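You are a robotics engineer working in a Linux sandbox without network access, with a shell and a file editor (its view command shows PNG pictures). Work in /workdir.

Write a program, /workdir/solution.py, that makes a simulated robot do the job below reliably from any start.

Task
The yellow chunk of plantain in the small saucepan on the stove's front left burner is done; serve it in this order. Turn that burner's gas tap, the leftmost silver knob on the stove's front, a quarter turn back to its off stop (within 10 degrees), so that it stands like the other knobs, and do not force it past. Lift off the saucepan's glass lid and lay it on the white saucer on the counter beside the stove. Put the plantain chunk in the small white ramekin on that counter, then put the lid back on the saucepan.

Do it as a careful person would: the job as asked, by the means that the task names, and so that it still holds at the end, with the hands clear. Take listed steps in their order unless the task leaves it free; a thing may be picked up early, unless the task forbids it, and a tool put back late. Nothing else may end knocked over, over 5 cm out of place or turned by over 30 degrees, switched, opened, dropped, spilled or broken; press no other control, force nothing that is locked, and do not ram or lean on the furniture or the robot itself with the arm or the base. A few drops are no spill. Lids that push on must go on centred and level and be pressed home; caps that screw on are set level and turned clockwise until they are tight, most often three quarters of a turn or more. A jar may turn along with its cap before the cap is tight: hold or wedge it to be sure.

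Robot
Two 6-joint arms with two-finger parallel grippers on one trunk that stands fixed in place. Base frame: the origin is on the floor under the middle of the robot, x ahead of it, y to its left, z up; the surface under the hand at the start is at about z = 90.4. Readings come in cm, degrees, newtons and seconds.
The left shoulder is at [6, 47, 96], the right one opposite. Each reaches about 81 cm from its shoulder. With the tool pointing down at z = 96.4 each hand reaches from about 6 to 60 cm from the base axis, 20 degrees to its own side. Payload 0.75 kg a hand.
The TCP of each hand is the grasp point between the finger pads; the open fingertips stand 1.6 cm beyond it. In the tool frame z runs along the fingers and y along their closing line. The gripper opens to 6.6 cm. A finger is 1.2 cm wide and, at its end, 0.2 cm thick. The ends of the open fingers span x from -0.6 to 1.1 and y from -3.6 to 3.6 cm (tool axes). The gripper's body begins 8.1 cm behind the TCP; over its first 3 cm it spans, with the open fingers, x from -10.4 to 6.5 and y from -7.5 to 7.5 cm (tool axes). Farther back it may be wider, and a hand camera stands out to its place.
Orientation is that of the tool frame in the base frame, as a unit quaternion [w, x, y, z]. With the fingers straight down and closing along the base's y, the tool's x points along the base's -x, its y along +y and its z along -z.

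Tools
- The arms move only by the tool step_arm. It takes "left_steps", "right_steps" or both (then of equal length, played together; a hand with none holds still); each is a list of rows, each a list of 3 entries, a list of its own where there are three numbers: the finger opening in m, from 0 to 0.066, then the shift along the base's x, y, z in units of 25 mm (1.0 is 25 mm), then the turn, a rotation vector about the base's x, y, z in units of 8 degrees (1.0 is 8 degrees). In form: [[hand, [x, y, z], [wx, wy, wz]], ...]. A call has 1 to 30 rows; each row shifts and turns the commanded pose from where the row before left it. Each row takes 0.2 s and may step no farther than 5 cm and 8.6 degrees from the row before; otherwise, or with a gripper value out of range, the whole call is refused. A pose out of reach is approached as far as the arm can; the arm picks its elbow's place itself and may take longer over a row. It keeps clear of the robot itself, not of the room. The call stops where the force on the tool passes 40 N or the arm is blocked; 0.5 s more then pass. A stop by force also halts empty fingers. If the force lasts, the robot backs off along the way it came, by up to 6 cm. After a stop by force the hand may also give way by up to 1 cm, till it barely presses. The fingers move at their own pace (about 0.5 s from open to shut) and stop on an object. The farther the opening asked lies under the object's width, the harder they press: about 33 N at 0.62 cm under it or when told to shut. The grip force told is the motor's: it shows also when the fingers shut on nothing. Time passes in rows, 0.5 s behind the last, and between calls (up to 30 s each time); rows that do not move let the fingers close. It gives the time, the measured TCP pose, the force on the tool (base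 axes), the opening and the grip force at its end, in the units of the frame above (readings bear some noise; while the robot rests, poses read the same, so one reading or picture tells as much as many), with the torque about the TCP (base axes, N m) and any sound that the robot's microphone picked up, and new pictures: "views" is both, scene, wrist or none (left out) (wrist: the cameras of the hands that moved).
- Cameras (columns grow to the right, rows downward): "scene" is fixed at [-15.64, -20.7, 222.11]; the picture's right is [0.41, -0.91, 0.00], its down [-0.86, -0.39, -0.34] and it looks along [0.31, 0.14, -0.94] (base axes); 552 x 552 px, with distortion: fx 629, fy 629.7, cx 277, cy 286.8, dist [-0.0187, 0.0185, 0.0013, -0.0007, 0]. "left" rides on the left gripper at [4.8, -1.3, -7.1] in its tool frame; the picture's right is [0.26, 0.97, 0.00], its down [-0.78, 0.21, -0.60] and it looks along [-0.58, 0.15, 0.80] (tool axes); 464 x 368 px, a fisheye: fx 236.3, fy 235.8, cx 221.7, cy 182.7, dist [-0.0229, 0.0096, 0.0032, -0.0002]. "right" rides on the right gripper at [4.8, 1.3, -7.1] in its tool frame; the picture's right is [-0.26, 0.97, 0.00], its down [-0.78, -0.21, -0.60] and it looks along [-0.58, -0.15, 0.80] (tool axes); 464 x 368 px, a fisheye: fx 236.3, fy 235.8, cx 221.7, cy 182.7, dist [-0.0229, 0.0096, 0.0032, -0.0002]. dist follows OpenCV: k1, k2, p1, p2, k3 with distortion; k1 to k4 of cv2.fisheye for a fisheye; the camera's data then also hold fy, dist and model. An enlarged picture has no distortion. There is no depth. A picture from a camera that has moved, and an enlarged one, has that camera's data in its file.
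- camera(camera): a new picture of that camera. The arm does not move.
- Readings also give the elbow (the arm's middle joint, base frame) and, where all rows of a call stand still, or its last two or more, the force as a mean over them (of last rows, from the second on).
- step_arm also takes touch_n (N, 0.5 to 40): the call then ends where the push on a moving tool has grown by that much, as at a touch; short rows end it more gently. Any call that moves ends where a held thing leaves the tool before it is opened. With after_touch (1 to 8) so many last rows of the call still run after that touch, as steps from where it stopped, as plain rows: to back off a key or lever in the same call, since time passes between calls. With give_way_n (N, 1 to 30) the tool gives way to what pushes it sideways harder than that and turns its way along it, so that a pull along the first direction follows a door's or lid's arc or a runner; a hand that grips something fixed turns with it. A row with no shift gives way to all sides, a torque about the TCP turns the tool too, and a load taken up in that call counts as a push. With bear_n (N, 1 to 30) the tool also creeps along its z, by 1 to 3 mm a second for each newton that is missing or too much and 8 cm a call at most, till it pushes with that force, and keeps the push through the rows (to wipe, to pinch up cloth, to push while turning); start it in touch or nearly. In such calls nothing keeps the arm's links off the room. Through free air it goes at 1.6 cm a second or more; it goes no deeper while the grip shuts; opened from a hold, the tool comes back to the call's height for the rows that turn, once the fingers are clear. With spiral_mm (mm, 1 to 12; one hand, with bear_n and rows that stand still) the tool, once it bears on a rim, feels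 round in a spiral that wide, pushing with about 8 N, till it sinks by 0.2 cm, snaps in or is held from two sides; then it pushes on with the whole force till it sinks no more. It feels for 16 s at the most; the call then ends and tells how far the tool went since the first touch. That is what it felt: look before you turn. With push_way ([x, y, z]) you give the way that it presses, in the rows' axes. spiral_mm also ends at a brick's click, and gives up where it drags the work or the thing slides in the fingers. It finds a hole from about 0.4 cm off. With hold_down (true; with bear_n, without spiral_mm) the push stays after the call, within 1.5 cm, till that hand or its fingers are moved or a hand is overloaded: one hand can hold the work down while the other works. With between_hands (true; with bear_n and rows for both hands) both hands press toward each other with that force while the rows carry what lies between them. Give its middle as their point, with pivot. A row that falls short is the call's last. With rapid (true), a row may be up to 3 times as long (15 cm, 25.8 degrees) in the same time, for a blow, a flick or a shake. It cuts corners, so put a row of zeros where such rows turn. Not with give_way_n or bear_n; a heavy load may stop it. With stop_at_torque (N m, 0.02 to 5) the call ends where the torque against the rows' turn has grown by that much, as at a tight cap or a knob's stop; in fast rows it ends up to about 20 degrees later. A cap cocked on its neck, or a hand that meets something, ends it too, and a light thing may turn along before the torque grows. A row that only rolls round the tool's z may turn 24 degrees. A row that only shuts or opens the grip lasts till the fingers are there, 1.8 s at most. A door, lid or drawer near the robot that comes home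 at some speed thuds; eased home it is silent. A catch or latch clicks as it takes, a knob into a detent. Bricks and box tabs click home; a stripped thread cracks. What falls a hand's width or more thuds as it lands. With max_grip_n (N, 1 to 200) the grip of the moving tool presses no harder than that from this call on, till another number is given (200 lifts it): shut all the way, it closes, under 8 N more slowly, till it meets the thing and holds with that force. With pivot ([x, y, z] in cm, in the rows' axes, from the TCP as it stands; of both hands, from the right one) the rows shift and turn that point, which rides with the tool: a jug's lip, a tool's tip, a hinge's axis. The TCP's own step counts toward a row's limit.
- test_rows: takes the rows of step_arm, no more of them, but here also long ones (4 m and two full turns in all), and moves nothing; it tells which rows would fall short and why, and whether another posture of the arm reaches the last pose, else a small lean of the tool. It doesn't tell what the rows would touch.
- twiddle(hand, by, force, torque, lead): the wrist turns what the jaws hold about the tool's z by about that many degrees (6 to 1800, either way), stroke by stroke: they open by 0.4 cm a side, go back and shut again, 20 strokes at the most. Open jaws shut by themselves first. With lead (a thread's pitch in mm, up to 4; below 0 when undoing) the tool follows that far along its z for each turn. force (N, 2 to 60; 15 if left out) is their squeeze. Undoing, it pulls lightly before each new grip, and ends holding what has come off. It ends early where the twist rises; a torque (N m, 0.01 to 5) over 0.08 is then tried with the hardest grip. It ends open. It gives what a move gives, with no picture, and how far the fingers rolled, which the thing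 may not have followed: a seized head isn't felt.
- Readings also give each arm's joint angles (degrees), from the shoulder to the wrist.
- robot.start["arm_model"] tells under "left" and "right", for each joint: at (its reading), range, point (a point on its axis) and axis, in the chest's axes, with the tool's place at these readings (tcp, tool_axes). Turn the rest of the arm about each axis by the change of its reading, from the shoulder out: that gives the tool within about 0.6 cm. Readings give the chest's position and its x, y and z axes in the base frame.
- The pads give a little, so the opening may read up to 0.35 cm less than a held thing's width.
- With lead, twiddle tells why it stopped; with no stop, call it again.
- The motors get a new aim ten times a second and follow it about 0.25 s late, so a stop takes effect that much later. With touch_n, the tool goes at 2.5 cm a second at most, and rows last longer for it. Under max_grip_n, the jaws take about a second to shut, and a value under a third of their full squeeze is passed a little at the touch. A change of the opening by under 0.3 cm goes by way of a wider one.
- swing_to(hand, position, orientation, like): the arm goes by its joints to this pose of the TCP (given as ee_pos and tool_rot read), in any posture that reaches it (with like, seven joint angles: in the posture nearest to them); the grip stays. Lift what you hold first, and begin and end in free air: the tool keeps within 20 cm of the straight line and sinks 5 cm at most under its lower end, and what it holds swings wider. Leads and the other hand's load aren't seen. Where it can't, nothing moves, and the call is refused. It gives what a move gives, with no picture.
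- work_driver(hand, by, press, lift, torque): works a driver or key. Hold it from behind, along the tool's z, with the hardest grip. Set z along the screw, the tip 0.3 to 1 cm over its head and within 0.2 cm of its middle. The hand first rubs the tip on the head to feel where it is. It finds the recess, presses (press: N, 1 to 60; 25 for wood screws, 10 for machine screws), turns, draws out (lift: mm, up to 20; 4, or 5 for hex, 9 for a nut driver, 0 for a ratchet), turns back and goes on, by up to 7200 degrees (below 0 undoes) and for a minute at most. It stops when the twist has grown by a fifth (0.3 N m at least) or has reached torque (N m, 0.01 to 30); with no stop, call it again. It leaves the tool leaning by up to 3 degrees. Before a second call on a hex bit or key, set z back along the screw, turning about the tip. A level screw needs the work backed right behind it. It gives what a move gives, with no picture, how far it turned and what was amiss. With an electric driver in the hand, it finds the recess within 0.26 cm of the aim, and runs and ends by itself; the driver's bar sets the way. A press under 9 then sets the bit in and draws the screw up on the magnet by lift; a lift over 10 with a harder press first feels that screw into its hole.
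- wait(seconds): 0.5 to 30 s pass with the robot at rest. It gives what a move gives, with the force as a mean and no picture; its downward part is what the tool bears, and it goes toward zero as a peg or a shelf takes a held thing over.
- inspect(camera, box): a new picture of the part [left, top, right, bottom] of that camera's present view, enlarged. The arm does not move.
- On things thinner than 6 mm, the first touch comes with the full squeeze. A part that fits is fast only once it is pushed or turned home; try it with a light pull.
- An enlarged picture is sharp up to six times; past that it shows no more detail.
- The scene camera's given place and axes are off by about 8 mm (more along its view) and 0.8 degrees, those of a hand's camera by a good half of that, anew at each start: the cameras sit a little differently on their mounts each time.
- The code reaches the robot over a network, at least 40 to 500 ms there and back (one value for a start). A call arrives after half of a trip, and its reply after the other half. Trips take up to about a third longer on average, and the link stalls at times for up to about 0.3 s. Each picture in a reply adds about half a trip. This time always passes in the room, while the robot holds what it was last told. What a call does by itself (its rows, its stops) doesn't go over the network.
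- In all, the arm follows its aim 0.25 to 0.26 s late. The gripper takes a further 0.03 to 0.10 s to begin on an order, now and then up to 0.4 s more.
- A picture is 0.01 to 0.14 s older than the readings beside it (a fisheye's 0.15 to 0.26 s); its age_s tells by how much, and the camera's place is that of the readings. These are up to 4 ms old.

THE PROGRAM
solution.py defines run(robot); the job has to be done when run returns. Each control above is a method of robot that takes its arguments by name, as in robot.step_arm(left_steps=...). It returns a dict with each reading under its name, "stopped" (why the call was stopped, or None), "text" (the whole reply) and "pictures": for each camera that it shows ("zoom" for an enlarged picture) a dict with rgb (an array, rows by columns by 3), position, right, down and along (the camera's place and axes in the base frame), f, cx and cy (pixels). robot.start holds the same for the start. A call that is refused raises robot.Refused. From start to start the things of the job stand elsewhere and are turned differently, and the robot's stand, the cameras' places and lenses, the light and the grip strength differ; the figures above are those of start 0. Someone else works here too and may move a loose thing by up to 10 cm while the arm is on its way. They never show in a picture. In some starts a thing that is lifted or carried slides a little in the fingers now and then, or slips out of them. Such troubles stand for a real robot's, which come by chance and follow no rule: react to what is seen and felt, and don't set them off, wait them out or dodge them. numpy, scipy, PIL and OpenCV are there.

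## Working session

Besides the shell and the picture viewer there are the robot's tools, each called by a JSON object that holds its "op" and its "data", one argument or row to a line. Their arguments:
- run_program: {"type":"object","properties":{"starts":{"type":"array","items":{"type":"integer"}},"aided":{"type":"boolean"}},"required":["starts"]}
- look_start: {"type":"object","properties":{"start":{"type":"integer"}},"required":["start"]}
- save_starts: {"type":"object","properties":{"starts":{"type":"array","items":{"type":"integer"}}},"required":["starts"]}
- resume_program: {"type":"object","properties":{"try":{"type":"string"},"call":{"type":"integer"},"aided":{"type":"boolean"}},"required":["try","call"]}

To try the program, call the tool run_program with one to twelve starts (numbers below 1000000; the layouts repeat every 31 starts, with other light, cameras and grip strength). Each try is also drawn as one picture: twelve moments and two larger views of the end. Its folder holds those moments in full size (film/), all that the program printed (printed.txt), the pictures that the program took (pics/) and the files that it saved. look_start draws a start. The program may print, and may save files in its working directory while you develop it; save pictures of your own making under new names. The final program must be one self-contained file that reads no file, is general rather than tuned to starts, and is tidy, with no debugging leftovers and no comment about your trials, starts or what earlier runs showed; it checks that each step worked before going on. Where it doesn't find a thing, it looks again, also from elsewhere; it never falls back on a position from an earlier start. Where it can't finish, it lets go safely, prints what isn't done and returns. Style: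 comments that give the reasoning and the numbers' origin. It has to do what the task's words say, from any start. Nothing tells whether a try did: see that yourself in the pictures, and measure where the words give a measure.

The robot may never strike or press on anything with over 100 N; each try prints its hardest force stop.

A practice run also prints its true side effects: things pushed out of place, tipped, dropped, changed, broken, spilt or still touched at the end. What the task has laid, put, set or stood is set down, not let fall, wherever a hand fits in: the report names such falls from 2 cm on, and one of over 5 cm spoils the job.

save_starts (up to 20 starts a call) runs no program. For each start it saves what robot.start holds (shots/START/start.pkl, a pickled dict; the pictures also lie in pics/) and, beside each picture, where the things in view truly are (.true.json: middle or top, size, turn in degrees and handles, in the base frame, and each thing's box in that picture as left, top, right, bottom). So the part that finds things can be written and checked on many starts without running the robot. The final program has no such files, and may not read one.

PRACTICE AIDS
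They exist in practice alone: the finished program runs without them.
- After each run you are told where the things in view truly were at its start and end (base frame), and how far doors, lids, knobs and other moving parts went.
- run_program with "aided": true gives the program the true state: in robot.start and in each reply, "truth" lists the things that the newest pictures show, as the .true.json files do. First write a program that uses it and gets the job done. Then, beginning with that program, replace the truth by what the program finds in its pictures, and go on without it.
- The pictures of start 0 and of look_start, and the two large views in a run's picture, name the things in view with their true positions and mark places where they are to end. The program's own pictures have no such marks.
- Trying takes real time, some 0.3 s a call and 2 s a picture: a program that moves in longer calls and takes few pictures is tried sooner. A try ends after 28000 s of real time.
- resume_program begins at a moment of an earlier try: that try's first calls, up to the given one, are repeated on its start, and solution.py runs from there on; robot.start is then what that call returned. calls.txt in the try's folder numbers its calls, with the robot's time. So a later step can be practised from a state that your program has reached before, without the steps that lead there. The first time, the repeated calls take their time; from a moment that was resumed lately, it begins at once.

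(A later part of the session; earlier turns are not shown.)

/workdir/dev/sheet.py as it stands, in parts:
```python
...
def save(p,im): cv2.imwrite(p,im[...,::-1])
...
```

```bash
cd /workdir && ls runs/033_start1000/film; ls runs/033_start1000/pics | grep scene | grep png; ls runs/033_start1021/pics | grep scene | grep png
```

```text
00_0s.png
01_10s.png
02_27s.png
03_45s.png
04_57s.png
05_69s.png
06_82s.png
07_101s.png
08_122s.png
09_147s.png
10_176s.png
11_199s.png
000_scene.png
001_scene.png
003_scene.png
051_scene.png
052_scene.png
000_scene.png
001_scene.png
054_scene.png
055_scene.png
```

```bash
cd /workdir && sed -n 1,330p solution.py
```

```text
"""Serve the plantain: gas off, lid onto the saucer, chunk into the ramekin, lid back onto the pan.

The fixed camera finds the things roughly. The arms' readings are off by millimetres and degrees,
so each approach is steered by the camera on that hand, which also checks each step's result.
Lengths are in cm and angles in degrees.
"""
import copy
import itertools
from collections import namedtuple

import cv2
import numpy as np
from scipy.ndimage import map_coordinates
from scipy.optimize import least_squares
from scipy.spatial.transform import Rotation

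LEFT, UP = np.eye(3)[1:]
FINGERS_DOWN = np.diag([-1.0, 1.0, -1.0])

# Robot: from its description and from arm_model.
OPEN = 6.6            # widest opening
TIP = np.array([0.3, 0.0, 1.6])   # middle of the fingertips' end, tool frame
HAND_LENGTH = 20.0    # wrist joint to TCP


class Failed(Exception):
    """A step could not be finished."""


# ---------------------------------------------------------------- geometry

def rot(vector):
    """Rotation matrix of a rotation vector in degrees."""
    return Rotation.from_rotvec(np.asarray(vector, float), degrees=True).as_matrix()


def rotvec(matrix):
    return Rotation.from_matrix(matrix).as_rotvec(degrees=True)


def from_quat(q):
    return Rotation.from_quat([q[1], q[2], q[3], q[0]]).as_matrix()


def norm(vector):
    return float(np.linalg.norm(vector))


def unit(vectors):
    return vectors / (np.linalg.norm(vectors, axis=-1, keepdims=True) + 1e-12)


def at_height(point, z):
    return np.array([point[0], point[1], z], float)


def apart(a, b):
    """Distance of two points as seen from above."""
    return norm(np.subtract(a[:2], b[:2]))


def tilt_of(direction):
    """Degrees between a unit vector and straight up."""
    return float(np.degrees(np.arccos(np.clip(direction[2], -1, 1))))


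def slanted(tilt, heading=0.0):
    """Tool axes that lean `tilt` degrees forward of straight down, fingers closing level."""
    return rot(heading * UP) @ rot(-tilt * LEFT) @ FINGERS_DOWN


# ---------------------------------------------------------------- pictures

class View:
    """A picture with its camera model; maps between base-frame points and pixels."""

    def __init__(self, picture):
        self.rgb = picture["rgb"]
        self.size = np.array(self.rgb.shape[1::-1])
        self.focal = np.array([picture["f"], picture.get("fy", picture["f"])])
        self.centre = np.array([picture["cx"], picture["cy"]])
        self.fisheye = picture.get("model") == "fisheye"
        k = np.asarray(picture.get("dist", np.zeros(4)), float)
        # The scene lens's tangential terms shift a pixel by under 0.5 px and are left out.
        self.poly = [k[3], k[2], k[1], k[0], 1] if self.fisheye else [k[1], k[0], 1]
        self.pos = np.array(picture["position"], float)
        u, _, v = np.linalg.svd(np.array([picture["right"], picture["down"], picture["along"]]).T)
        self.axes = u @ v
        self.tcp = None
        self.free = np.ones(self.rgb.shape[:2], np.uint8)   # 0 where the robot itself is in the picture
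        self.channels = {}
        self.smooth = cv2.GaussianBlur(self.rgb.astype(np.float32), (0, 0), 0.8)
        self.grey = self.smooth.mean(2)
        self.log = np.log(self.grey + 12)   # 12 grey levels keep the grain of black parts down

    def turned(self, turn):
        """This view if the hand were turned about its TCP by the rotation vector `turn`."""
        view, matrix = copy.copy(self), rot(turn)
        view.pos, view.axes = self.tcp + matrix @ (self.pos - self.tcp), matrix @ self.axes
        return view

    def project(self, points):
        c = (np.asarray(points, float) - self.pos) @ self.axes
        side = np.hypot(c[..., 0], c[..., 1]) + 1e-9
        t = np.arctan2(side, c[..., 2]) if self.fisheye else side / np.maximum(c[..., 2], 1e-3)
        radius = t * np.polyval(self.poly, np.minimum(t * t, 2.0))
        return self.centre + self.focal * c[..., :2] * (radius / side)[..., None]

    def ray(self, pixels):
        xy = (np.asarray(pixels, float) - self.centre) / self.focal
        t = radius = np.linalg.norm(xy, axis=-1) + 1e-9
        for _ in range(6):
            t = radius / np.polyval(self.poly, t * t)
        angle = t if self.fisheye else np.arctan(t)
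        c = np.concatenate([xy * (np.sin(angle) / radius)[..., None], np.cos(angle)[..., None]], -1)
        return c @ self.axes.T

    def on_level(self, pixels, z):
        """Where the pixels' rays meet the level plane at height z."""
        rays = self.ray(pixels)
        return self.pos + rays * ((z - self.pos[2]) / np.minimum(rays[..., 2:], -1e-3))

    def scale(self, point):
        """Pixels per cm at a point."""
        return self.focal[0] / norm(point - self.pos)

    def shows(self, pixels):
        """Which pixels lie in the picture and are not covered."""
        column, row = np.moveaxis(np.clip(pixels, 0, self.size - 1).astype(int), -1, 0)
        return np.all((pixels >= 3) & (pixels < self.size - 4), axis=-1) & (self.free[row, column] > 0)

    def cover(self, points):
        """Mark what a convex body hides."""
        hull = cv2.convexHull(np.clip(self.project(points), -2000, 2000).astype(np.int32))
        cv2.fillConvexPoly(self.free, hull, 0)
        cv2.polylines(self.free, [hull], True, 0, 7)


def sample(image, pixels):
    return map_coordinates(image, [pixels[..., 1], pixels[..., 0]], order=1, mode="nearest")


def outline_pixels(view, points, tangents):
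    """Pixels of an outline's points, and the outline's normals in the picture."""
    pixels = view.project(points)
    t = unit(view.project(points + 0.01 * tangents) - pixels)
    return pixels, np.stack([t[..., 1], -t[..., 0]], -1)


def nearest_edges(image, pixels, normals, reach, least, signed=True):
    """The steepest rise of `image` within `reach` pixels along each normal, to a part of a pixel."""
    steps = np.arange(-reach, reach + 0.01, 0.25)
    slope = np.gradient(sample(image, pixels[:, None] + steps[:, None] * normals[:, None]), 0.25, axis=1)
    slope = np.maximum(slope, 0) if signed else np.abs(slope)
    best, rows, near = slope.argmax(1), np.arange(len(pixels)), np.arange(-4, 5)
    weight = slope[rows[:, None], np.clip(best[:, None] + near, 0, len(steps) - 1)]
    offset = steps[best] + 0.25 * (weight @ near) / (weight.sum(1) + 1e-6)
    good = (slope[rows, best] > least) & (best > 0) & (best < len(steps) - 1)
    return pixels + offset[:, None] * normals, good


def blobs(mask, least):
    """Connected patches of a mask, each as an array of (column, row)."""
    count, labels, stats, _ = cv2.connectedComponentsWithStats(mask.astype(np.uint8))
    found = []
    for i in range(1, count):
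        x, y, w, h, area = stats[i]
        if area >= least:
            found.append(np.argwhere(labels[y:y + h, x:x + w] == i)[:, ::-1] + np.array([x, y], float))
    return found


def finger_outline():
    """The three straight edges of each open finger that its camera sees, in the tool frame.

    They were triangulated from pictures of the fingers at several openings.
    """
    points, tangents, y = [], [], OPEN / 2
    for side in (-1, 1):
        for start, way, span, count, sense in (
                ((0.8, y + 0.17, 1.6), (0.21, 0.415, -1), (0.2, 2.6), 14, 1),
                ((0.8, y - 0.02, 1.6), (-1, 0, 0), (0.15, 0.85), 8, -1),
                ((-0.2, y - 0.02, 1.6), (-0.345, 0.093, -1), (0.2, 4.5), 14, -1)):
            start, way = np.array([start, way]) * [1, side, 1]
            points.append(start + np.linspace(*span, count)[:, None] * way)
            tangents.append(np.tile(way * sense * side, (count, 1)))
    return np.concatenate(points), np.concatenate(tangents)


def finger_body(width, side, depth=0.0):
    """Points along the four long edges of one finger, in the tool frame, from its tip to 7 cm behind it.

    For a dish of over 5 cm `depth`, it is made to widen faster, which takes in the bulge at its root.
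    """
    back, flare = np.linspace(0, 7, 29), 0.33 if depth > 5 else 0.21
    inner, outer = 0.093 * back - 0.02, np.minimum(0.17 + 0.415 * back, 2.1)
    edges = ((0.8 + 0.1 * back, inner), (0.8 + flare * back, outer),
             (-0.2 - 0.345 * back, inner), (-0.2 - 0.345 * back, outer))
    return np.concatenate([np.c_[x, side * (y + width / 2), 1.6 - back] for x, y in edges])


def fit_mount(view):
    """A hand camera's true place and axes (view in the tool frame), and the share of the fingers' edges that fit."""
    points, tangents = finger_outline()
    grid = np.arange(-2.2, 2.21, 0.12)   # over four times the stated error of the mount
    shifts = np.stack(np.meshgrid(grid, grid, grid[::2]), -1).reshape(-1, 3) @ view.axes.T
    _, normals = outline_pixels(view, points, tangents)
    pixels, step = view.project(points - shifts[:, None]), 4 * normals
    rise = sample(view.log, pixels + step) - sample(view.log, pixels - step)
    x = np.r_[shifts[np.clip(rise, -0.3, 0.6).mean(1).argmax()], 0, 0, 0]

    def mounted(y):
        moved = copy.copy(view)
        moved.pos, moved.axes = view.pos + y[:3], view.axes @ rot(y[3:])
        return moved

    for reach in (6, 4, 3):   # pixels
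        pixels, normals = outline_pixels(mounted(x), points, tangents)
        edges, good = nearest_edges(view.grey, pixels, normals, reach, 2.0)
        good &= view.shows(pixels)
        # The last three terms keep the turn near its stated error of about half a degree.
        fit = least_squares(lambda y: np.r_[((mounted(y).project(points) - edges) * normals).sum(1)[good], y[3:]],
                            x, loss="soft_l1", f_scale=0.5)
        x = fit.x
    return mounted(x).pos, mounted(x).axes, np.sum(np.abs(fit.fun[:-3]) < 1.5) / len(points)


# ---------------------------------------------------------------- round things

def lathe(*profile):
    """Points of a round body from (radius, height) pairs."""
    angles = np.linspace(0, 2 * np.pi, 48, endpoint=False)
    return np.concatenate([np.c_[r * np.cos(angles), r * np.sin(angles), np.full(48, z)] for r, z in profile])


def leaning(up):
    """The least rotation that takes straight up to `up`."""
    axis = np.cross(UP, up)
    return rot(np.degrees(np.arctan2(norm(axis), up[2])) * unit(axis))


# A convex piece of a thing: its points, how many of its outline to use, the picture
# channel it shows in, and whether it is lighter (1) or darker (-1) than what is round it (0: either).
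Part = namedtuple("Part", "points count channel polarity")
# A thing as it was found: its place, its own up, and how well its outline shows.
Sighting = namedtuple("Sighting", "pos up score")

# Sizes were measured on enlarged pictures from the side and from above. A dish's place is the middle
# of its rim. The lid's place is where it is pinched, just under the widest part of its black knob.
LID_DEPTH = 4.65    # from there down to the edge of its skirt
LID_HEAD = lathe((1.47, 0.85), (1.86, 0.68), (2.06, 0.25), (1.99, -0.11), (1.67, -0.46), (0.95, -1.02))
LID_STEM = lathe((1.03, -0.65), (1.03, -2.35))
LID_BAND = (lathe((6.93, -3.72)), lathe((5.93, -3.56)), lathe((5.9, -LID_DEPTH)))   # outer edge, inner edge, skirt
SHAPES = {
    "knob": (Part(LID_HEAD, 40, "grey", -1),),
    "lid": (Part(LID_HEAD, 40, "grey", -1), Part(LID_STEM, 24, "grey", -1),
            Part(LID_BAND[0], 48, "grey", 0), Part(LID_BAND[1], 48, "grey", 0)),
    "saucepan": (Part(lathe((6.9, -0.2)), 64, "grey", 0),),
    "saucer": (Part(lathe((7.0, 0)), 64, "white", 1),),
    "ramekin": (Part(lathe((4.85, 0)), 64, "white", 1),),
}


def channel(view, name):
    """A picture in which a kind of thing stands out; logarithms make it the same in any light."""
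    if name not in view.channels:
        r, _, b = np.moveaxis(np.log(view.smooth + 12), 2, 0)
        view.channels[name] = {"grey": view.log, "white": 2 * b - r}[name]
    return view.channels[name]


def silhouette(view, points, count):
    """Evenly spaced points round a convex body as the view sees it, with normals that point into it."""
    pixels = view.project(points)
    hull = cv2.convexHull(pixels.astype(np.float32), returnPoints=False).ravel()
    hull = np.r_[hull, hull[0]]
    length = np.r_[0, np.cumsum(np.linalg.norm(np.diff(pixels[hull], axis=0), axis=1))]
    at = (np.arange(count) + 0.5) / count * length[-1]
    outline = np.stack([np.interp(at, length, column) for column in points[hull].T], 1)
    around = view.project(outline)
    along = unit(np.roll(around, -1, 0) - np.roll(around, 1, 0))
    normals = np.stack([along[:, 1], -along[:, 0]], 1)
    return outline, normals * np.sign(((around.mean(0) - around) * normals).sum())


def outlines(view, shape, pos, turn):
    """Each part with its silhouette, less what the shape's black parts hide or run into."""
    black = [(part, cv2.convexHull(view.project(pos + part.points @ turn.T).astype(np.float32)))
             for part in shape if part.polarity < 0]
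    for part in shape:
        outline, normals = silhouette(view, pos + part.points @ turn.T, part.count)
        free = [all(other is part or cv2.pointPolygonTest(hull, tuple(pixel), True) < -2 for other, hull in black)
                for pixel in view.project(outline)]
        yield part, outline[free], normals[free]


def contrast(view, shape, pos, up, shifts, blur):
    """How well the shape's outline shows (up to 1) at each of the shifted places, to within `blur` cm.

    What counts is that the picture changes across the outline and not along it.
    A speckled counter thus scores near 0, and a faint rim behind glass still scores well.
    """
    gap = max(1.5, blur * view.scale(pos))
    total, counted = np.zeros(len(shifts)), np.zeros(len(shifts))
    for part, outline, normals in outlines(view, shape, pos, leaning(up)):
        pixels, image = view.project(outline + shifts[:, None]), channel(view, part.channel)
        across, along = (sample(image, pixels + gap * way) - sample(image, pixels - gap * way)
                         for way in (normals, normals[:, ::-1] * [1, -1]))
        across = across * part.polarity if part.polarity else np.abs(across)
        against = 1.5 * np.abs(along)
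        fit = (np.maximum(across, 0) - against) / (np.abs(across) + against + 0.02)   # 0.02 is the pictures' grain
        seen = view.shows(pixels)
        total += (np.maximum(fit, -0.5) * seen).sum(1)
        counted += 0.3 * len(outline) + 0.7 * seen.sum(1)   # what is hidden counts a little against a place
    return total / counted


def refine(view, shape, pos, up, prior, doubts):
    """Fit place and lean of a shape to the edges next to its outline."""
    x = np.r_[pos, rotvec(leaning(up))[:2]]
    for reach in (0.5, 0.3, 0.2, 0.15):   # cm
        turn, terms = rot([x[3], x[4], 0]), []
        for part, outline, normals in outlines(view, shape, x[:3], turn):
            pixels = view.project(outline)
            edges, good = nearest_edges(channel(view, part.channel), pixels, normals * (part.polarity or 1),
                                        max(2.0, reach * view.scale(x[:3])), 0.015, part.polarity != 0)
            terms.append(np.c_[(outline - x[:3]) @ turn, edges, normals][good & view.shows(pixels)])
        terms = np.concatenate(terms)
        tolerance = max(0.8, 0.06 * view.scale(x[:3]))   # pixels; the models are good to 0.06 cm
        weight = min(1.0, np.sqrt(16 / max(len(terms), 1)))   # neighbouring edge points err together
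```

```bash
cd /workdir && python3 - <<'E'
import glob,os
from PIL import Image, ImageDraw
runs=sorted(glob.glob('runs/033_*'))
sheet=Image.new('RGB',(5*368,2*368))
for i,r in enumerate(runs):
    sc=sorted(glob.glob(r+'/pics/*_scene.png'))
    print(r,[os.path.basename(s)[:3] for s in sc])
    im=Image.open(sc[-1]).convert('RGB').resize((368,368),Image.LANCZOS)
    ImageDraw.Draw(im).text((4,4),r[-4:]+' '+os.path.basename(sc[-1]),fill=(255,255,0))
    sheet.paste(im,((i%5)*368,(i//5)*368))
sheet.save('dev/saucer_step_033.png')
E
```

```text
runs/033_start1000 ['000', '001', '003', '051', '052']
runs/033_start1003 ['000', '001', '050', '051']
runs/033_start1006 ['000', '001', '049', '050']
runs/033_start1009 ['000', '001', '048', '049']
runs/033_start1012 ['000', '001', '051', '052']
runs/033_start1015 ['000', '001', '006', '058', '059']
runs/033_start1018 ['000', '001', '048', '049', '054']
runs/033_start1021 ['000', '001', '054', '055']
runs/033_start1024 ['000', '001', '051', '052']
runs/033_start1027 ['000', '001', '052', '053', '059']
```

```bash
cd /workdir && sed -n 330,820p solution.py
```

```text
        weight = min(1.0, np.sqrt(16 / max(len(terms), 1)))   # neighbouring edge points err together

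        def misfit(y):
            pixels = view.project(y[:3] + terms[:, :3] @ rot([y[3], y[4], 0]).T)
            off = ((pixels - terms[:, 3:5]) * terms[:, 5:]).sum(1) / tolerance
            off = np.sign(off) * np.sqrt(np.log1p(off ** 2))   # so stray edges count little
            return np.r_[weight * off, (y - prior) / doubts]

        x = least_squares(misfit, x, max_nfev=15).x
    return x[:3], rot([x[3], x[4], 0]) @ UP


def leans_round(up, most):
    """`up` and directions all round it, at most 7 degrees apart, out to `most` degrees."""
    rings = int(np.ceil(most / 7)) if most > 2 else 0   # the fit itself gets over 2 degrees
    return [up] + [leaning(up) @ rot(60 * k / ring * UP) @ rot(most * ring / rings * LEFT) @ UP
                   for ring in range(1, rings + 1) for k in range(6 * ring)]


def matches(view, name, guess, radius, height_doubt, lean_doubt, up=UP):
    """The five best matches of a thing within `radius` of `guess`, the best first: a coarse search, then fits."""
    shape, step = SHAPES[name], float(np.clip(radius / 15, 0.15, 0.35))
    grid = np.arange(-radius, radius + 1e-6, step)
    heights = np.arange(-round(height_doubt / 0.5), round(height_doubt / 0.5) + 1) * 0.5
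    shifts = np.stack(np.meshgrid(grid, grid, heights), -1).reshape(-1, 3)
    shifts = shifts[np.hypot(shifts[:, 0], shifts[:, 1]) <= radius + 1e-6]
    ups, batches = leans_round(up, lean_doubt), np.array_split(shifts, len(shifts) // 5000 + 1)
    table = np.array([np.concatenate([contrast(view, shape, guess, its_up, batch, step) for batch in batches])
                      for its_up in ups])
    scores = table.max(0)
    prior = np.r_[guess, rotvec(leaning(up))[:2]]
    doubts = np.array([radius, radius, height_doubt, lean_doubt, lean_doubt])
    found = []
    for _ in range(5):
        best = scores.argmax()
        scores[np.linalg.norm(shifts - shifts[best], axis=1) < 3.3 * step] = -1
        pos, its_up = refine(view, shape, guess + shifts[best], ups[table[:, best].argmax()], prior, doubts)
        found.append(Sighting(pos, its_up, contrast(view, shape, pos, its_up, np.zeros((1, 3)), 0.1)[0]))
    return sorted(found, key=lambda sighting: -sighting.score)


def spot_fallen_lid(view, guess, radius, height_doubt):
    """The best match of the lid at any lean up to 35 degrees. Its knob looks much the same at all of them."""
    knobs = matches(view, "knob", guess, radius, height_doubt, 0.1)
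    return max((matches(view, "lid", knob.pos, 1.2, 1.2, 35.0)[0] for knob in knobs), key=lambda lid: lid.score)


def cover_lid(view, lid):
    """Mark what the knob and the steel band of a held lid hide; the glass can be seen through."""
    turn = leaning(lid.up)
    for part in (LID_HEAD, LID_STEM):
        view.cover(lid.pos + part @ turn.T)
    band = lid.pos + np.array(LID_BAND) @ turn.T
    for i in range(0, 48, 2):
        view.cover(band[:, [i - 2, i - 1, i]].reshape(-1, 3))


def spot_plantain(view, guess, radius):
    """The yellow patch of the chunk's size that is nearest to `guess`, as a point at that height, or None.

    Its top has a yellowness of 0.4 or more in dim and in glaring light; its images in the steel stay under 0.28.
    It shows 9 to 16 square cm, give or take an error in the guessed height.
    """
    r, g, b = np.moveaxis(view.smooth, 2, 0)
    yellowness = (np.minimum(r, g) - b - 0.5 * (r - g)) / (g + 25)
    found = []
    for blob in blobs(yellowness > 0.3, 20):
        point = view.on_level(blob.mean(0), guess[2])
        area, slimness = len(blob) / view.scale(point) ** 2, np.linalg.cond(np.cov(blob.T))
        if 3 < area < 32 and slimness < 6 and apart(point, guess) < radius:
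            found.append(point)
    return min(found, key=lambda point: apart(point, guess), default=None)


# ---------------------------------------------------------------- arm

FULL_STRETCH = 59.7   # wrist from shoulder; upper arm and forearm make 60.6 cm
LEAST_TILT = 4        # degrees off straight down; there the lopsided fingers stand most evenly in the pan
MOST_TILT = 56        # any flatter, and the hand's camera hangs as low as the dishes


class Arm:
    """One arm with its camera.

    Places are kept in this arm's own readings, so its errors of place cancel out.
    `skew` turns the tool's read axes into its true ones. It is learnt from the pictures
    and kept in the tool frame, since most of it is a roll of the wrist.
    """

    def __init__(self, robot, side):
        self.robot, self.side, self.reading = robot, side, robot.start
        self.shoulder = np.array(robot.start["chest position"]) + robot.start["arm_model"][side]["point"][1]
        self.home = self.pos
        self.opening = OPEN
        self.skew = np.eye(3)
        picture = robot.start["pictures"][side]
        view = View(picture)
        self.given_mount = self.read_axes.T @ (view.pos - self.pos), self.read_axes.T @ view.axes
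        self.mount_pos, self.mount_axes = self.given_mount
        self.mount_share = 0.75   # what a fit of the mount has to beat; false fits stay under 0.65
        self.lightest = np.zeros_like(view.rgb)
        self.calibrate(picture)

    @property
    def pos(self):
        return np.array(self.reading[self.side + "_ee_pos"])

    @property
    def read_axes(self):
        return from_quat(self.reading[self.side + "_tool_rot"])

    @property
    def axes(self):
        return self.read_axes @ self.skew

    @property
    def width(self):
        return self.reading[self.side + "_grip_width"]

    @property
    def calibrated(self):
        return self.mount_share > 0.85

    def outward(self, point):
        """The level direction from the shoulder to a point."""
        return unit(at_height(point - self.shoulder, 0))

    def facing(self, point, tilt):
        """Tool axes that lean by `tilt` in the upright plane through the shoulder and `point`."""
        x, y, _ = self.outward(point)
        return slanted(tilt, np.degrees(np.arctan2(y, x)))

    def wrist(self, pos, axes):
        """From the shoulder to the wrist in a true pose, as the motors have it."""
        return pos - HAND_LENGTH * (axes @ self.skew.T)[:, 2] - self.shoulder

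    def stretch(self, pos, axes):
        return norm(self.wrist(pos, axes))

    def in_reach(self, pos, axes):
        """`pos`, drawn level toward the shoulder as far as the wrist's reach asks.

        Near full stretch the joints' friction reads as almost the 40 N that stop a move.
        It is up to 28 N at 56.5 cm and 35 N at 58, which is used only where the hand is tilted far already.
        """
        reach = np.interp(tilt_of(-axes[:, 2]), (20, 45), (56.5, 58.0))
        wrist = self.wrist(pos, axes)
        excess = norm(wrist[:2]) - np.sqrt(max(reach ** 2 - wrist[2] ** 2, 0))
        return pos - max(excess, 0) * unit(at_height(wrist, 0))

    def reaches(self, pos, axes):
        return apart(pos, self.in_reach(pos, axes)) == 0

    def tilt_for(self, *points):
        """The least tilt at which the TCP reaches all the points; else infinity."""
        return next((tilt for tilt in range(LEAST_TILT, MOST_TILT + 1)
                     if all(self.reaches(point, self.facing(point, tilt)) for point in points)), np.inf)

    def aim_tips(self, tips, least=LEAST_TILT, lean=0.0, roll=0.0):
        """The pose that puts the fingertips at a point, tilted by `least` or as much more as the reach asks.

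        The hand also leans sideways by `lean`, and is rolled about its fingers by `roll`.
        """
        for tilt in range(least, MOST_TILT + 1):
            axes = rot(lean * self.outward(tips)) @ self.facing(tips, tilt) @ rot(roll * UP)
            if self.reaches(tips - axes @ TIP, axes):
                break
        return self.in_reach(tips - axes @ TIP, axes), axes

    def learn_skew(self, turn):
        """Take in that the hand is truly turned by `turn` (base axes) from where it was believed."""
        self.skew = self.read_axes.T @ rot(turn) @ self.axes

    def level_by(self, sighting):
        """Learn the skew from a thing known to be level; returns where it then is."""
        turn = leaning(sighting.up).T
        self.learn_skew(rotvec(turn))
        return self.pos + turn @ (sighting.pos - self.pos)

    def play(self, shifts, turns, **options):
        """Play rows (cm, degrees); returns why they were stopped, or None."""
        rows = [[self.opening / 100, (np.asarray(s) / 2.5).tolist(), (np.asarray(t) / 8).tolist()]
                for s, t in zip(shifts, turns)]
        for first in range(0, len(rows), 30):
            self.reading = self.robot.step_arm(**{self.side + "_steps": rows[first:first + 30]}, **options)
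            if self.reading["stopped"]:
                return self.reading["stopped"]
        return None

    def shift(self, shift, turn=(0, 0, 0), pace=2.5, **options):
        """Move by a given amount, at most `pace` cm and three times as many degrees a row, easing in and out."""
        count = max(1, int(np.ceil(max(norm(shift) / pace, norm(turn) / min(3 * pace, 7.5)))))
        share = np.ones(count) if count < 3 else np.r_[0.4, np.ones(count - 1), 0.5, 0.2]
        share = share[:, None] / share.sum()
        return self.play(share * np.asarray(shift), share * np.asarray(turn), **options)

    def go(self, pos, axes=None, pace=2.5, within=None):
        """Move through free air to a true pose; with `within` (cm), take out the lag of the soft joints."""
        axes = self.axes if axes is None else axes
        for _ in range(4 if within else 1):
            stopped = self.shift(pos - self.pos, rotvec(axes @ self.axes.T), pace)
            if stopped:
                raise Failed(f"the {self.side} arm was stopped: {stopped}")
            if not within or (norm(pos - self.pos) < within and norm(rotvec(axes @ self.axes.T)) < 1.2):
                break

    def close_in(self, pos, axes=None, pace=0.5):
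        """The last stretch, where the fingers may meet something: one move and one small correction.

        Repeated corrections would wind the soft joints up against whatever they touch.
        Returns whether the way was free.
        """
        turn = np.zeros(3) if axes is None else rotvec(axes @ self.axes.T)
        if self.shift(pos - self.pos, turn, pace):
            return False
        miss = pos - self.pos
        if norm(miss) > 0.2 and self.shift(miss * min(1.0, 0.35 / norm(miss)), pace=pace):
            return False
        return norm(pos - self.pos) < 0.8

    def grip(self, opening, **options):
        """Set the opening and wait for the fingers; returns the width they reach."""
        self.opening = float(np.clip(opening, 0, OPEN))
        self.play(np.zeros((3, 3)), np.zeros((3, 3)), **options)
        return self.width

    def lower(self, rows):
        """Let the hand sink, for so many rows' time and 8 cm at most, till its load rests on something."""
        self.play(np.zeros((rows, 3)), np.zeros((rows, 3)), bear_n=2, push_way=[0, 0, -1])

    def rise(self, height):
        """Draw the hand straight up.

        Drawn back along its fingers instead, it would first move level, until the joints' friction
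        is taken up, and drag what it has just let go of.
        """
        self.shift(min(height, 4.0) * UP, pace=1.0)
        if height > 4.0:
            self.go(self.in_reach(self.pos + (height - 3.0) * UP, self.axes), pace=1.5)

    def look(self):
        """A picture of the hand camera, placed by the readings, the found mount and the skew."""
        picture = self.robot.camera(camera=self.side)["pictures"][self.side]
        self.calibrate(picture)
        view = View(picture)
        view.tcp = self.pos
        view.pos, view.axes = self.pos + self.axes @ self.mount_pos, self.axes @ self.mount_axes
        view.free = cv2.circle(0 * view.free, tuple(int(c) for c in view.centre), 245, 1, -1)   # the image circle
        for side in (-1, 1):
            view.cover(self.pos + finger_body(self.width, side) @ self.axes.T)
        return view

    def calibrate(self, picture):
        """Find the camera's true place on the hand from the open fingers, unless it is known already.

        The fingers are black, and so may be what is behind them. But they keep their place in the
        picture, so the lightest value that each pixel has had shows them on a light ground.
        """
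        if self.calibrated or self.width < OPEN - 0.1:
            return
        self.lightest = np.maximum(self.lightest, picture["rgb"])
        view = View({**picture, "rgb": self.lightest})
        view.pos, view.axes = self.given_mount
        pos, axes, share = fit_mount(view)
        if share > self.mount_share:
            self.mount_pos, self.mount_axes, self.mount_share = pos, axes, share


# ---------------------------------------------------------------- gas tap

# The stove's front panel leans back 10 degrees. Columns: out of it, to the left, up along it.
PANEL = np.array([[-0.985, 0, 0.174], [0, 1, 0], [0.174, 0, 0.985]]).T
PANEL_OUT = PANEL[:, 0]
# Measured sizes of the stove, from the point where the tap's axis meets the panel (PANEL axes).
TAP_HEIGHT = 85.2                             # that point above the floor
POINTER = np.array([2.55, 0.0, 1.32])         # middle of a knob's red mark when it is off
NEXT_KNOB = np.array([0.0, -7.5, 0.0])        # the knob to its right
SPARK = np.array([0.4, 6.4, -0.17])           # middle of the black spark button
BAR_DEPTH = 1.8    # fingertips here lie between the skirt (0.8) and the bar's face (2.55)
TAP_TILT = 40      # any flatter and the hand nears the robot's own deck, 2 cm under the knobs


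def red_marks(view):
    """Middle and direction of each red pointer.

    Its redness is 0.4 or more even when blurred; the counter's brown specks have more green than blue.
    """
    r, g, b = np.moveaxis(view.smooth, 2, 0)
    mask = (r - np.maximum(g, b) > 0.28 * (view.grey + 10)) & (np.abs(g - b) < 0.3 * (r - g))
    marks = []
    for blob in blobs(mask, 4):
        spread, ways = np.linalg.eigh(np.cov(blob.T))
        if spread[1] > 2.5 * spread[0]:
            marks.append((blob.mean(0), ways[:, 1], len(blob)))
    return sorted(marks, key=lambda mark: -mark[2])[:10]


def dark_spots(view):
    """Middles of compact dark spots with a light surround."""
    surround = cv2.morphologyEx(view.grey, cv2.MORPH_CLOSE, np.ones((37, 37)))   # wider than the button ever looks
    return [blob.mean(0) for blob in blobs(view.grey < 0.5 * surround, 30)
            if len(blob) > 0.6 * np.prod(np.ptp(blob, axis=0) + 1) and np.linalg.cond(np.cov(blob.T)) < 3]


def tap_landmarks(pivot, angle):
    """The tap's pointer, a point just beyond it, the spark button and the next knob's pointer."""
    turn = rot([-angle, 0, 0])
    return pivot + np.array([turn @ POINTER, turn @ (POINTER + 0.1 * UP), SPARK, POINTER + NEXT_KNOB]) @ PANEL.T


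def see_tap(arm, pivot=None, angle=90.0, doubt=3.0):
    """Fit the tap's place and angle, and the hand's skew, to the pointers and the spark button.

    The tap is the knob between the button and the next knob. `doubt` (cm) is how far
    `pivot` may be off; once it is small, a finger may hide one of the two neighbours.
    Returns (pivot, angle) or None.
    """
    view = arm.look()
    marks, spots = red_marks(view), dark_spots(view)
    skew = rotvec(arm.axes @ arm.read_axes.T)
    best_cost, best = 14.0, None
    for mark, way, _ in marks:
        guess = pivot
        if pivot is None:
            guess = view.on_level(mark, TAP_HEIGHT + 0.4) - tap_landmarks(np.zeros(3), angle)[0]
        expected = view.project(tap_landmarks(guess, angle))
        leeway = 3.0 * view.scale(guess)   # under half the distance between knobs
        if norm(expected[0] - mark) > leeway * max(1.0, doubt):
            continue
        expected += mark - expected[0]
        hidden = [None] if doubt < 1 else []
        for spot, other in itertools.product([s for s in spots if norm(s - expected[2]) < leeway] + hidden,
                                             [m for m, _, _ in marks if norm(m - expected[3]) < leeway] + hidden):
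            pairs = [(i, pixel) for i, pixel in ((0, mark), (2, spot), (3, other)) if pixel is not None]
            if len(pairs) < 2:
                continue

            def misfit(x):
                # Each term is divided by its expected error, in pixels, degrees or cm.
                pixels = view.turned(x[3:6]).project(tap_landmarks(x[:3], x[6]))
                along = unit(pixels[1] - pixels[0])
                return np.r_[np.ravel([pixels[i] - pixel for i, pixel in pairs]) / 0.6,
                             np.degrees(along[0] * way[1] - along[1] * way[0]) / 2.5,
                             (x[:3] - guess) / doubt, x[2] - TAP_HEIGHT,
                             (x[3:6] + skew) / 4.0, x[3:6] / (1.0 + 2 * doubt), (x[6] - angle) / 45]

            fit = least_squares(misfit, np.r_[guess, 0, 0, 0, angle])
            cost = fit.cost + 6 * (3 - len(pairs))
            if cost < best_cost:
                best_cost, best = cost, fit.x
    if best is None:
        return None
    arm.learn_skew(best[3:6])
    return best[:3], best[6]


def tap_pose(pivot, tips, roll=0.0, back=0.0):
    """TCP and axes that put the fingertips at `tips` (PANEL axes), all turned by `roll` about the tap's axis."""
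    turn = rot(roll * PANEL_OUT)
    axes = turn @ slanted(TAP_TILT)
    return pivot + turn @ PANEL @ tips - axes @ (TIP + [0, 0, back]), axes


def find_tap(arm, guess):
    """Look at the stove's front from well back, at the guessed place and to both sides, then from closer by."""
    arm.grip(OPEN)
    arm.go(at_height(arm.pos, max(arm.pos[2], 110.0)))
    arm.go(at_height(tap_pose(guess, [BAR_DEPTH, 0, 0], back=13.0)[0], 110.0), slanted(25))
    for sideways in (0, 6, -6, 14):
        arm.go(*tap_pose(guess, [BAR_DEPTH, sideways, 0], back=13.0))   # the guess may be 5 cm off
        seen = see_tap(arm)
        if seen:
            break
    else:
        raise Failed("the gas tap was not found")
    pivot, angle = seen
    for back in (8.0, 6.0, 10.0):
        arm.go(*tap_pose(pivot, [BAR_DEPTH, 0, 0], back=back))
        seen = see_tap(arm, pivot, angle, 2.0)
        if seen and arm.calibrated:
            break
    if not seen:
        raise Failed("the gas tap was not recognised from close by")
    return seen


def reach_tap(arm, pivot, angle, tips, roll):
    """Bring the fingertips to `tips`, checking by sight on the way. Returns the pivot and whether they got there."""
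    for back in (3.5, 1.8):
        arm.go(*tap_pose(pivot, tips, roll, back), pace=1.5, within=0.3)
        pivot, angle = see_tap(arm, pivot, angle, 0.5) or (pivot, angle)
    return pivot, arm.close_in(*tap_pose(pivot, tips, roll))


def tip_tap(arm, pivot, angle):
    """Press the bar's right end down with shut fingers, which turns the tap by about 60 degrees.

    A pinch on the level bar would need the hand on its side, where the deck is in the way.
    """
    tips = rot([90 - angle, 0, 0]) @ [BAR_DEPTH, -1.4, 1.6]   # 0.7 clear of the bar, 0.7 in from its end
    arm.grip(0)
    pivot, there = reach_tap(arm, pivot, angle, tips, 0)
    if there:
        stroke = tap_pose(pivot, [BAR_DEPTH - 0.1, -1.3, -0.7])[0] - arm.pos
        arm.shift(stroke, pace=0.3)
        arm.shift(PANEL @ [0.3, -0.4, 0.3], pace=0.5)   # off the bar before drawing back
    arm.shift(-5.0 * arm.axes[:, 2], pace=1.0)
    return pivot


def twist_tap(arm, pivot, angle):
    """Pinch the bar's upper half and swing the hand about the tap's axis until the bar stands upright."""
    roll = float(np.clip(angle, 0, 35))   # farther round, the hand's side nears the deck
    arm.grip(3.4)
    tips = rot([roll - angle, 0, 0]) @ [BAR_DEPTH + 0.1, 0, 0.9]   # near the axis the narrow tips get no leverage
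    pivot, there = reach_tap(arm, pivot, angle, tips, roll)
    if there and 0.5 < arm.grip(0, max_grip_n=15) < 2.0:   # the bar is 0.9 thick
        # 8 degrees more are 0.2 cm at the fingertips. That takes up the play of the
        # soft joints, and leaves the stop with less than a light finger's push.
        arm.shift(np.zeros(3), -(roll + 8) * PANEL_OUT, pace=1.0, pivot=(pivot - arm.pos).tolist())
        arm.shift(0.5 * PANEL_OUT, pace=0.3)   # a fingertip resting on the skirt would drag it round as it opens
    arm.grip(3.0)
    arm.shift(-5.0 * arm.axes[:, 2], pace=1.0)
    return pivot


def turn_off_tap(arm, guess):
    """Turn the tap off and see that it is; returns where its axis meets the panel."""
    pivot, angle = find_tap(arm, guess)
    for _ in range(6):
        if angle < 5:   # half of the 10 degrees allowed; the sight is good to about 2
            break
        pivot = (tip_tap if angle > 55 else twist_tap)(arm, pivot, angle)
        expected = 35.0 if angle > 55 else 0.0
        arm.grip(OPEN)
        for back in (5.0, 8.0, 6.5):
            arm.go(*tap_pose(pivot, [BAR_DEPTH, 0, 0], back=back))
            seen = see_tap(arm, pivot, expected, 0.5)
            if seen:
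                pivot, angle = seen
                break
        else:
            raise Failed("the gas tap could not be seen after turning it")
    arm.go(*tap_pose(pivot, [BAR_DEPTH, 0, 0], back=12.0))
    arm.go(at_height(arm.pos, 112.0), slanted(25))
    if angle > 9:
        raise Failed(f"the gas tap still stands at {angle:.0f} degrees")
    return pivot


# ---------------------------------------------------------------- lid and plantain

# Measured sizes (cm). For each dish: its rim above the floor, the lid's place above that rim when
# it lies there, the dish's own floor below the rim, and the rim's radius inside and outside.
Dish = namedtuple("Dish", "height seat depth inner outer")
DISHES = {"saucepan": Dish(101.05, 3.9, 7.45, 6.25, 6.8),
          "ramekin": Dish(94.85, 4.8, 4.45, 4.2, 4.9),
          "saucer": Dish(91.7, 4.4, 1.2, 6.6, 7.0)}
COUNTER = 90.0
OVER_POTS = 113.0      # with the TCP this high the fingertips clear the tallest pot (110.8)
BURNER = np.array([14.5, -3.4, 15.85])   # from the tap's pivot to the place of a pan on its burner
CHUNK_MIDDLE = 1.7     # the plantain is 3.4 high and 3.6 wide
CHUNK_OPENING = 5.0    # any wider, and the fingers' backs near the pan's rim
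SIDESTEP = 1.5         # with the fingers close over a thing, a longer move sideways would knock it
TRIES = 8              # carries and setbacks allowed for one step of the job
# Scores of a match (see `contrast`).
PLAIN = 0.4            # a thing in plain view scores this or more; another pot's lid up to 0.35
SURE = 0.33            # the best chance pattern of a whole counter stays under 0.3
LIKELY = 0.22          # a half-hidden thing still scores this
FAINT = 0.15           # the best chance pattern within 1 cm of a given place stays under this


class Cook:
    """Does the steps of the job, and keeps track of where the things are."""

    def __init__(self, robot):
        self.robot = robot
        self.right, self.left = Arm(robot, "right"), Arm(robot, "left")
        self.arm = self.right            # the one at work; the other waits at home
        self.scene_shift = np.zeros(3)   # the scene camera's error, as a shift
        self.places = {}
        self.pan_by_lid = None           # the pan's place as the lid showed it before it was lifted
        self.lid_up = UP
        self.lid_on = "saucepan"         # None while it is carried or lies anywhere else
        self.plantain_in = "saucepan"    # likewise
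        self.astray = None               # the lid or the plantain, when it has to be sought afresh
        self.held = None                 # the lid or the plantain, when it is in the fingers
        self.hold = np.zeros(3)          # its place in the tool frame
        self.hold_up = UP                # the held lid's up in that frame
        self.taken_at = None             # the hand's pose as it took the load
```

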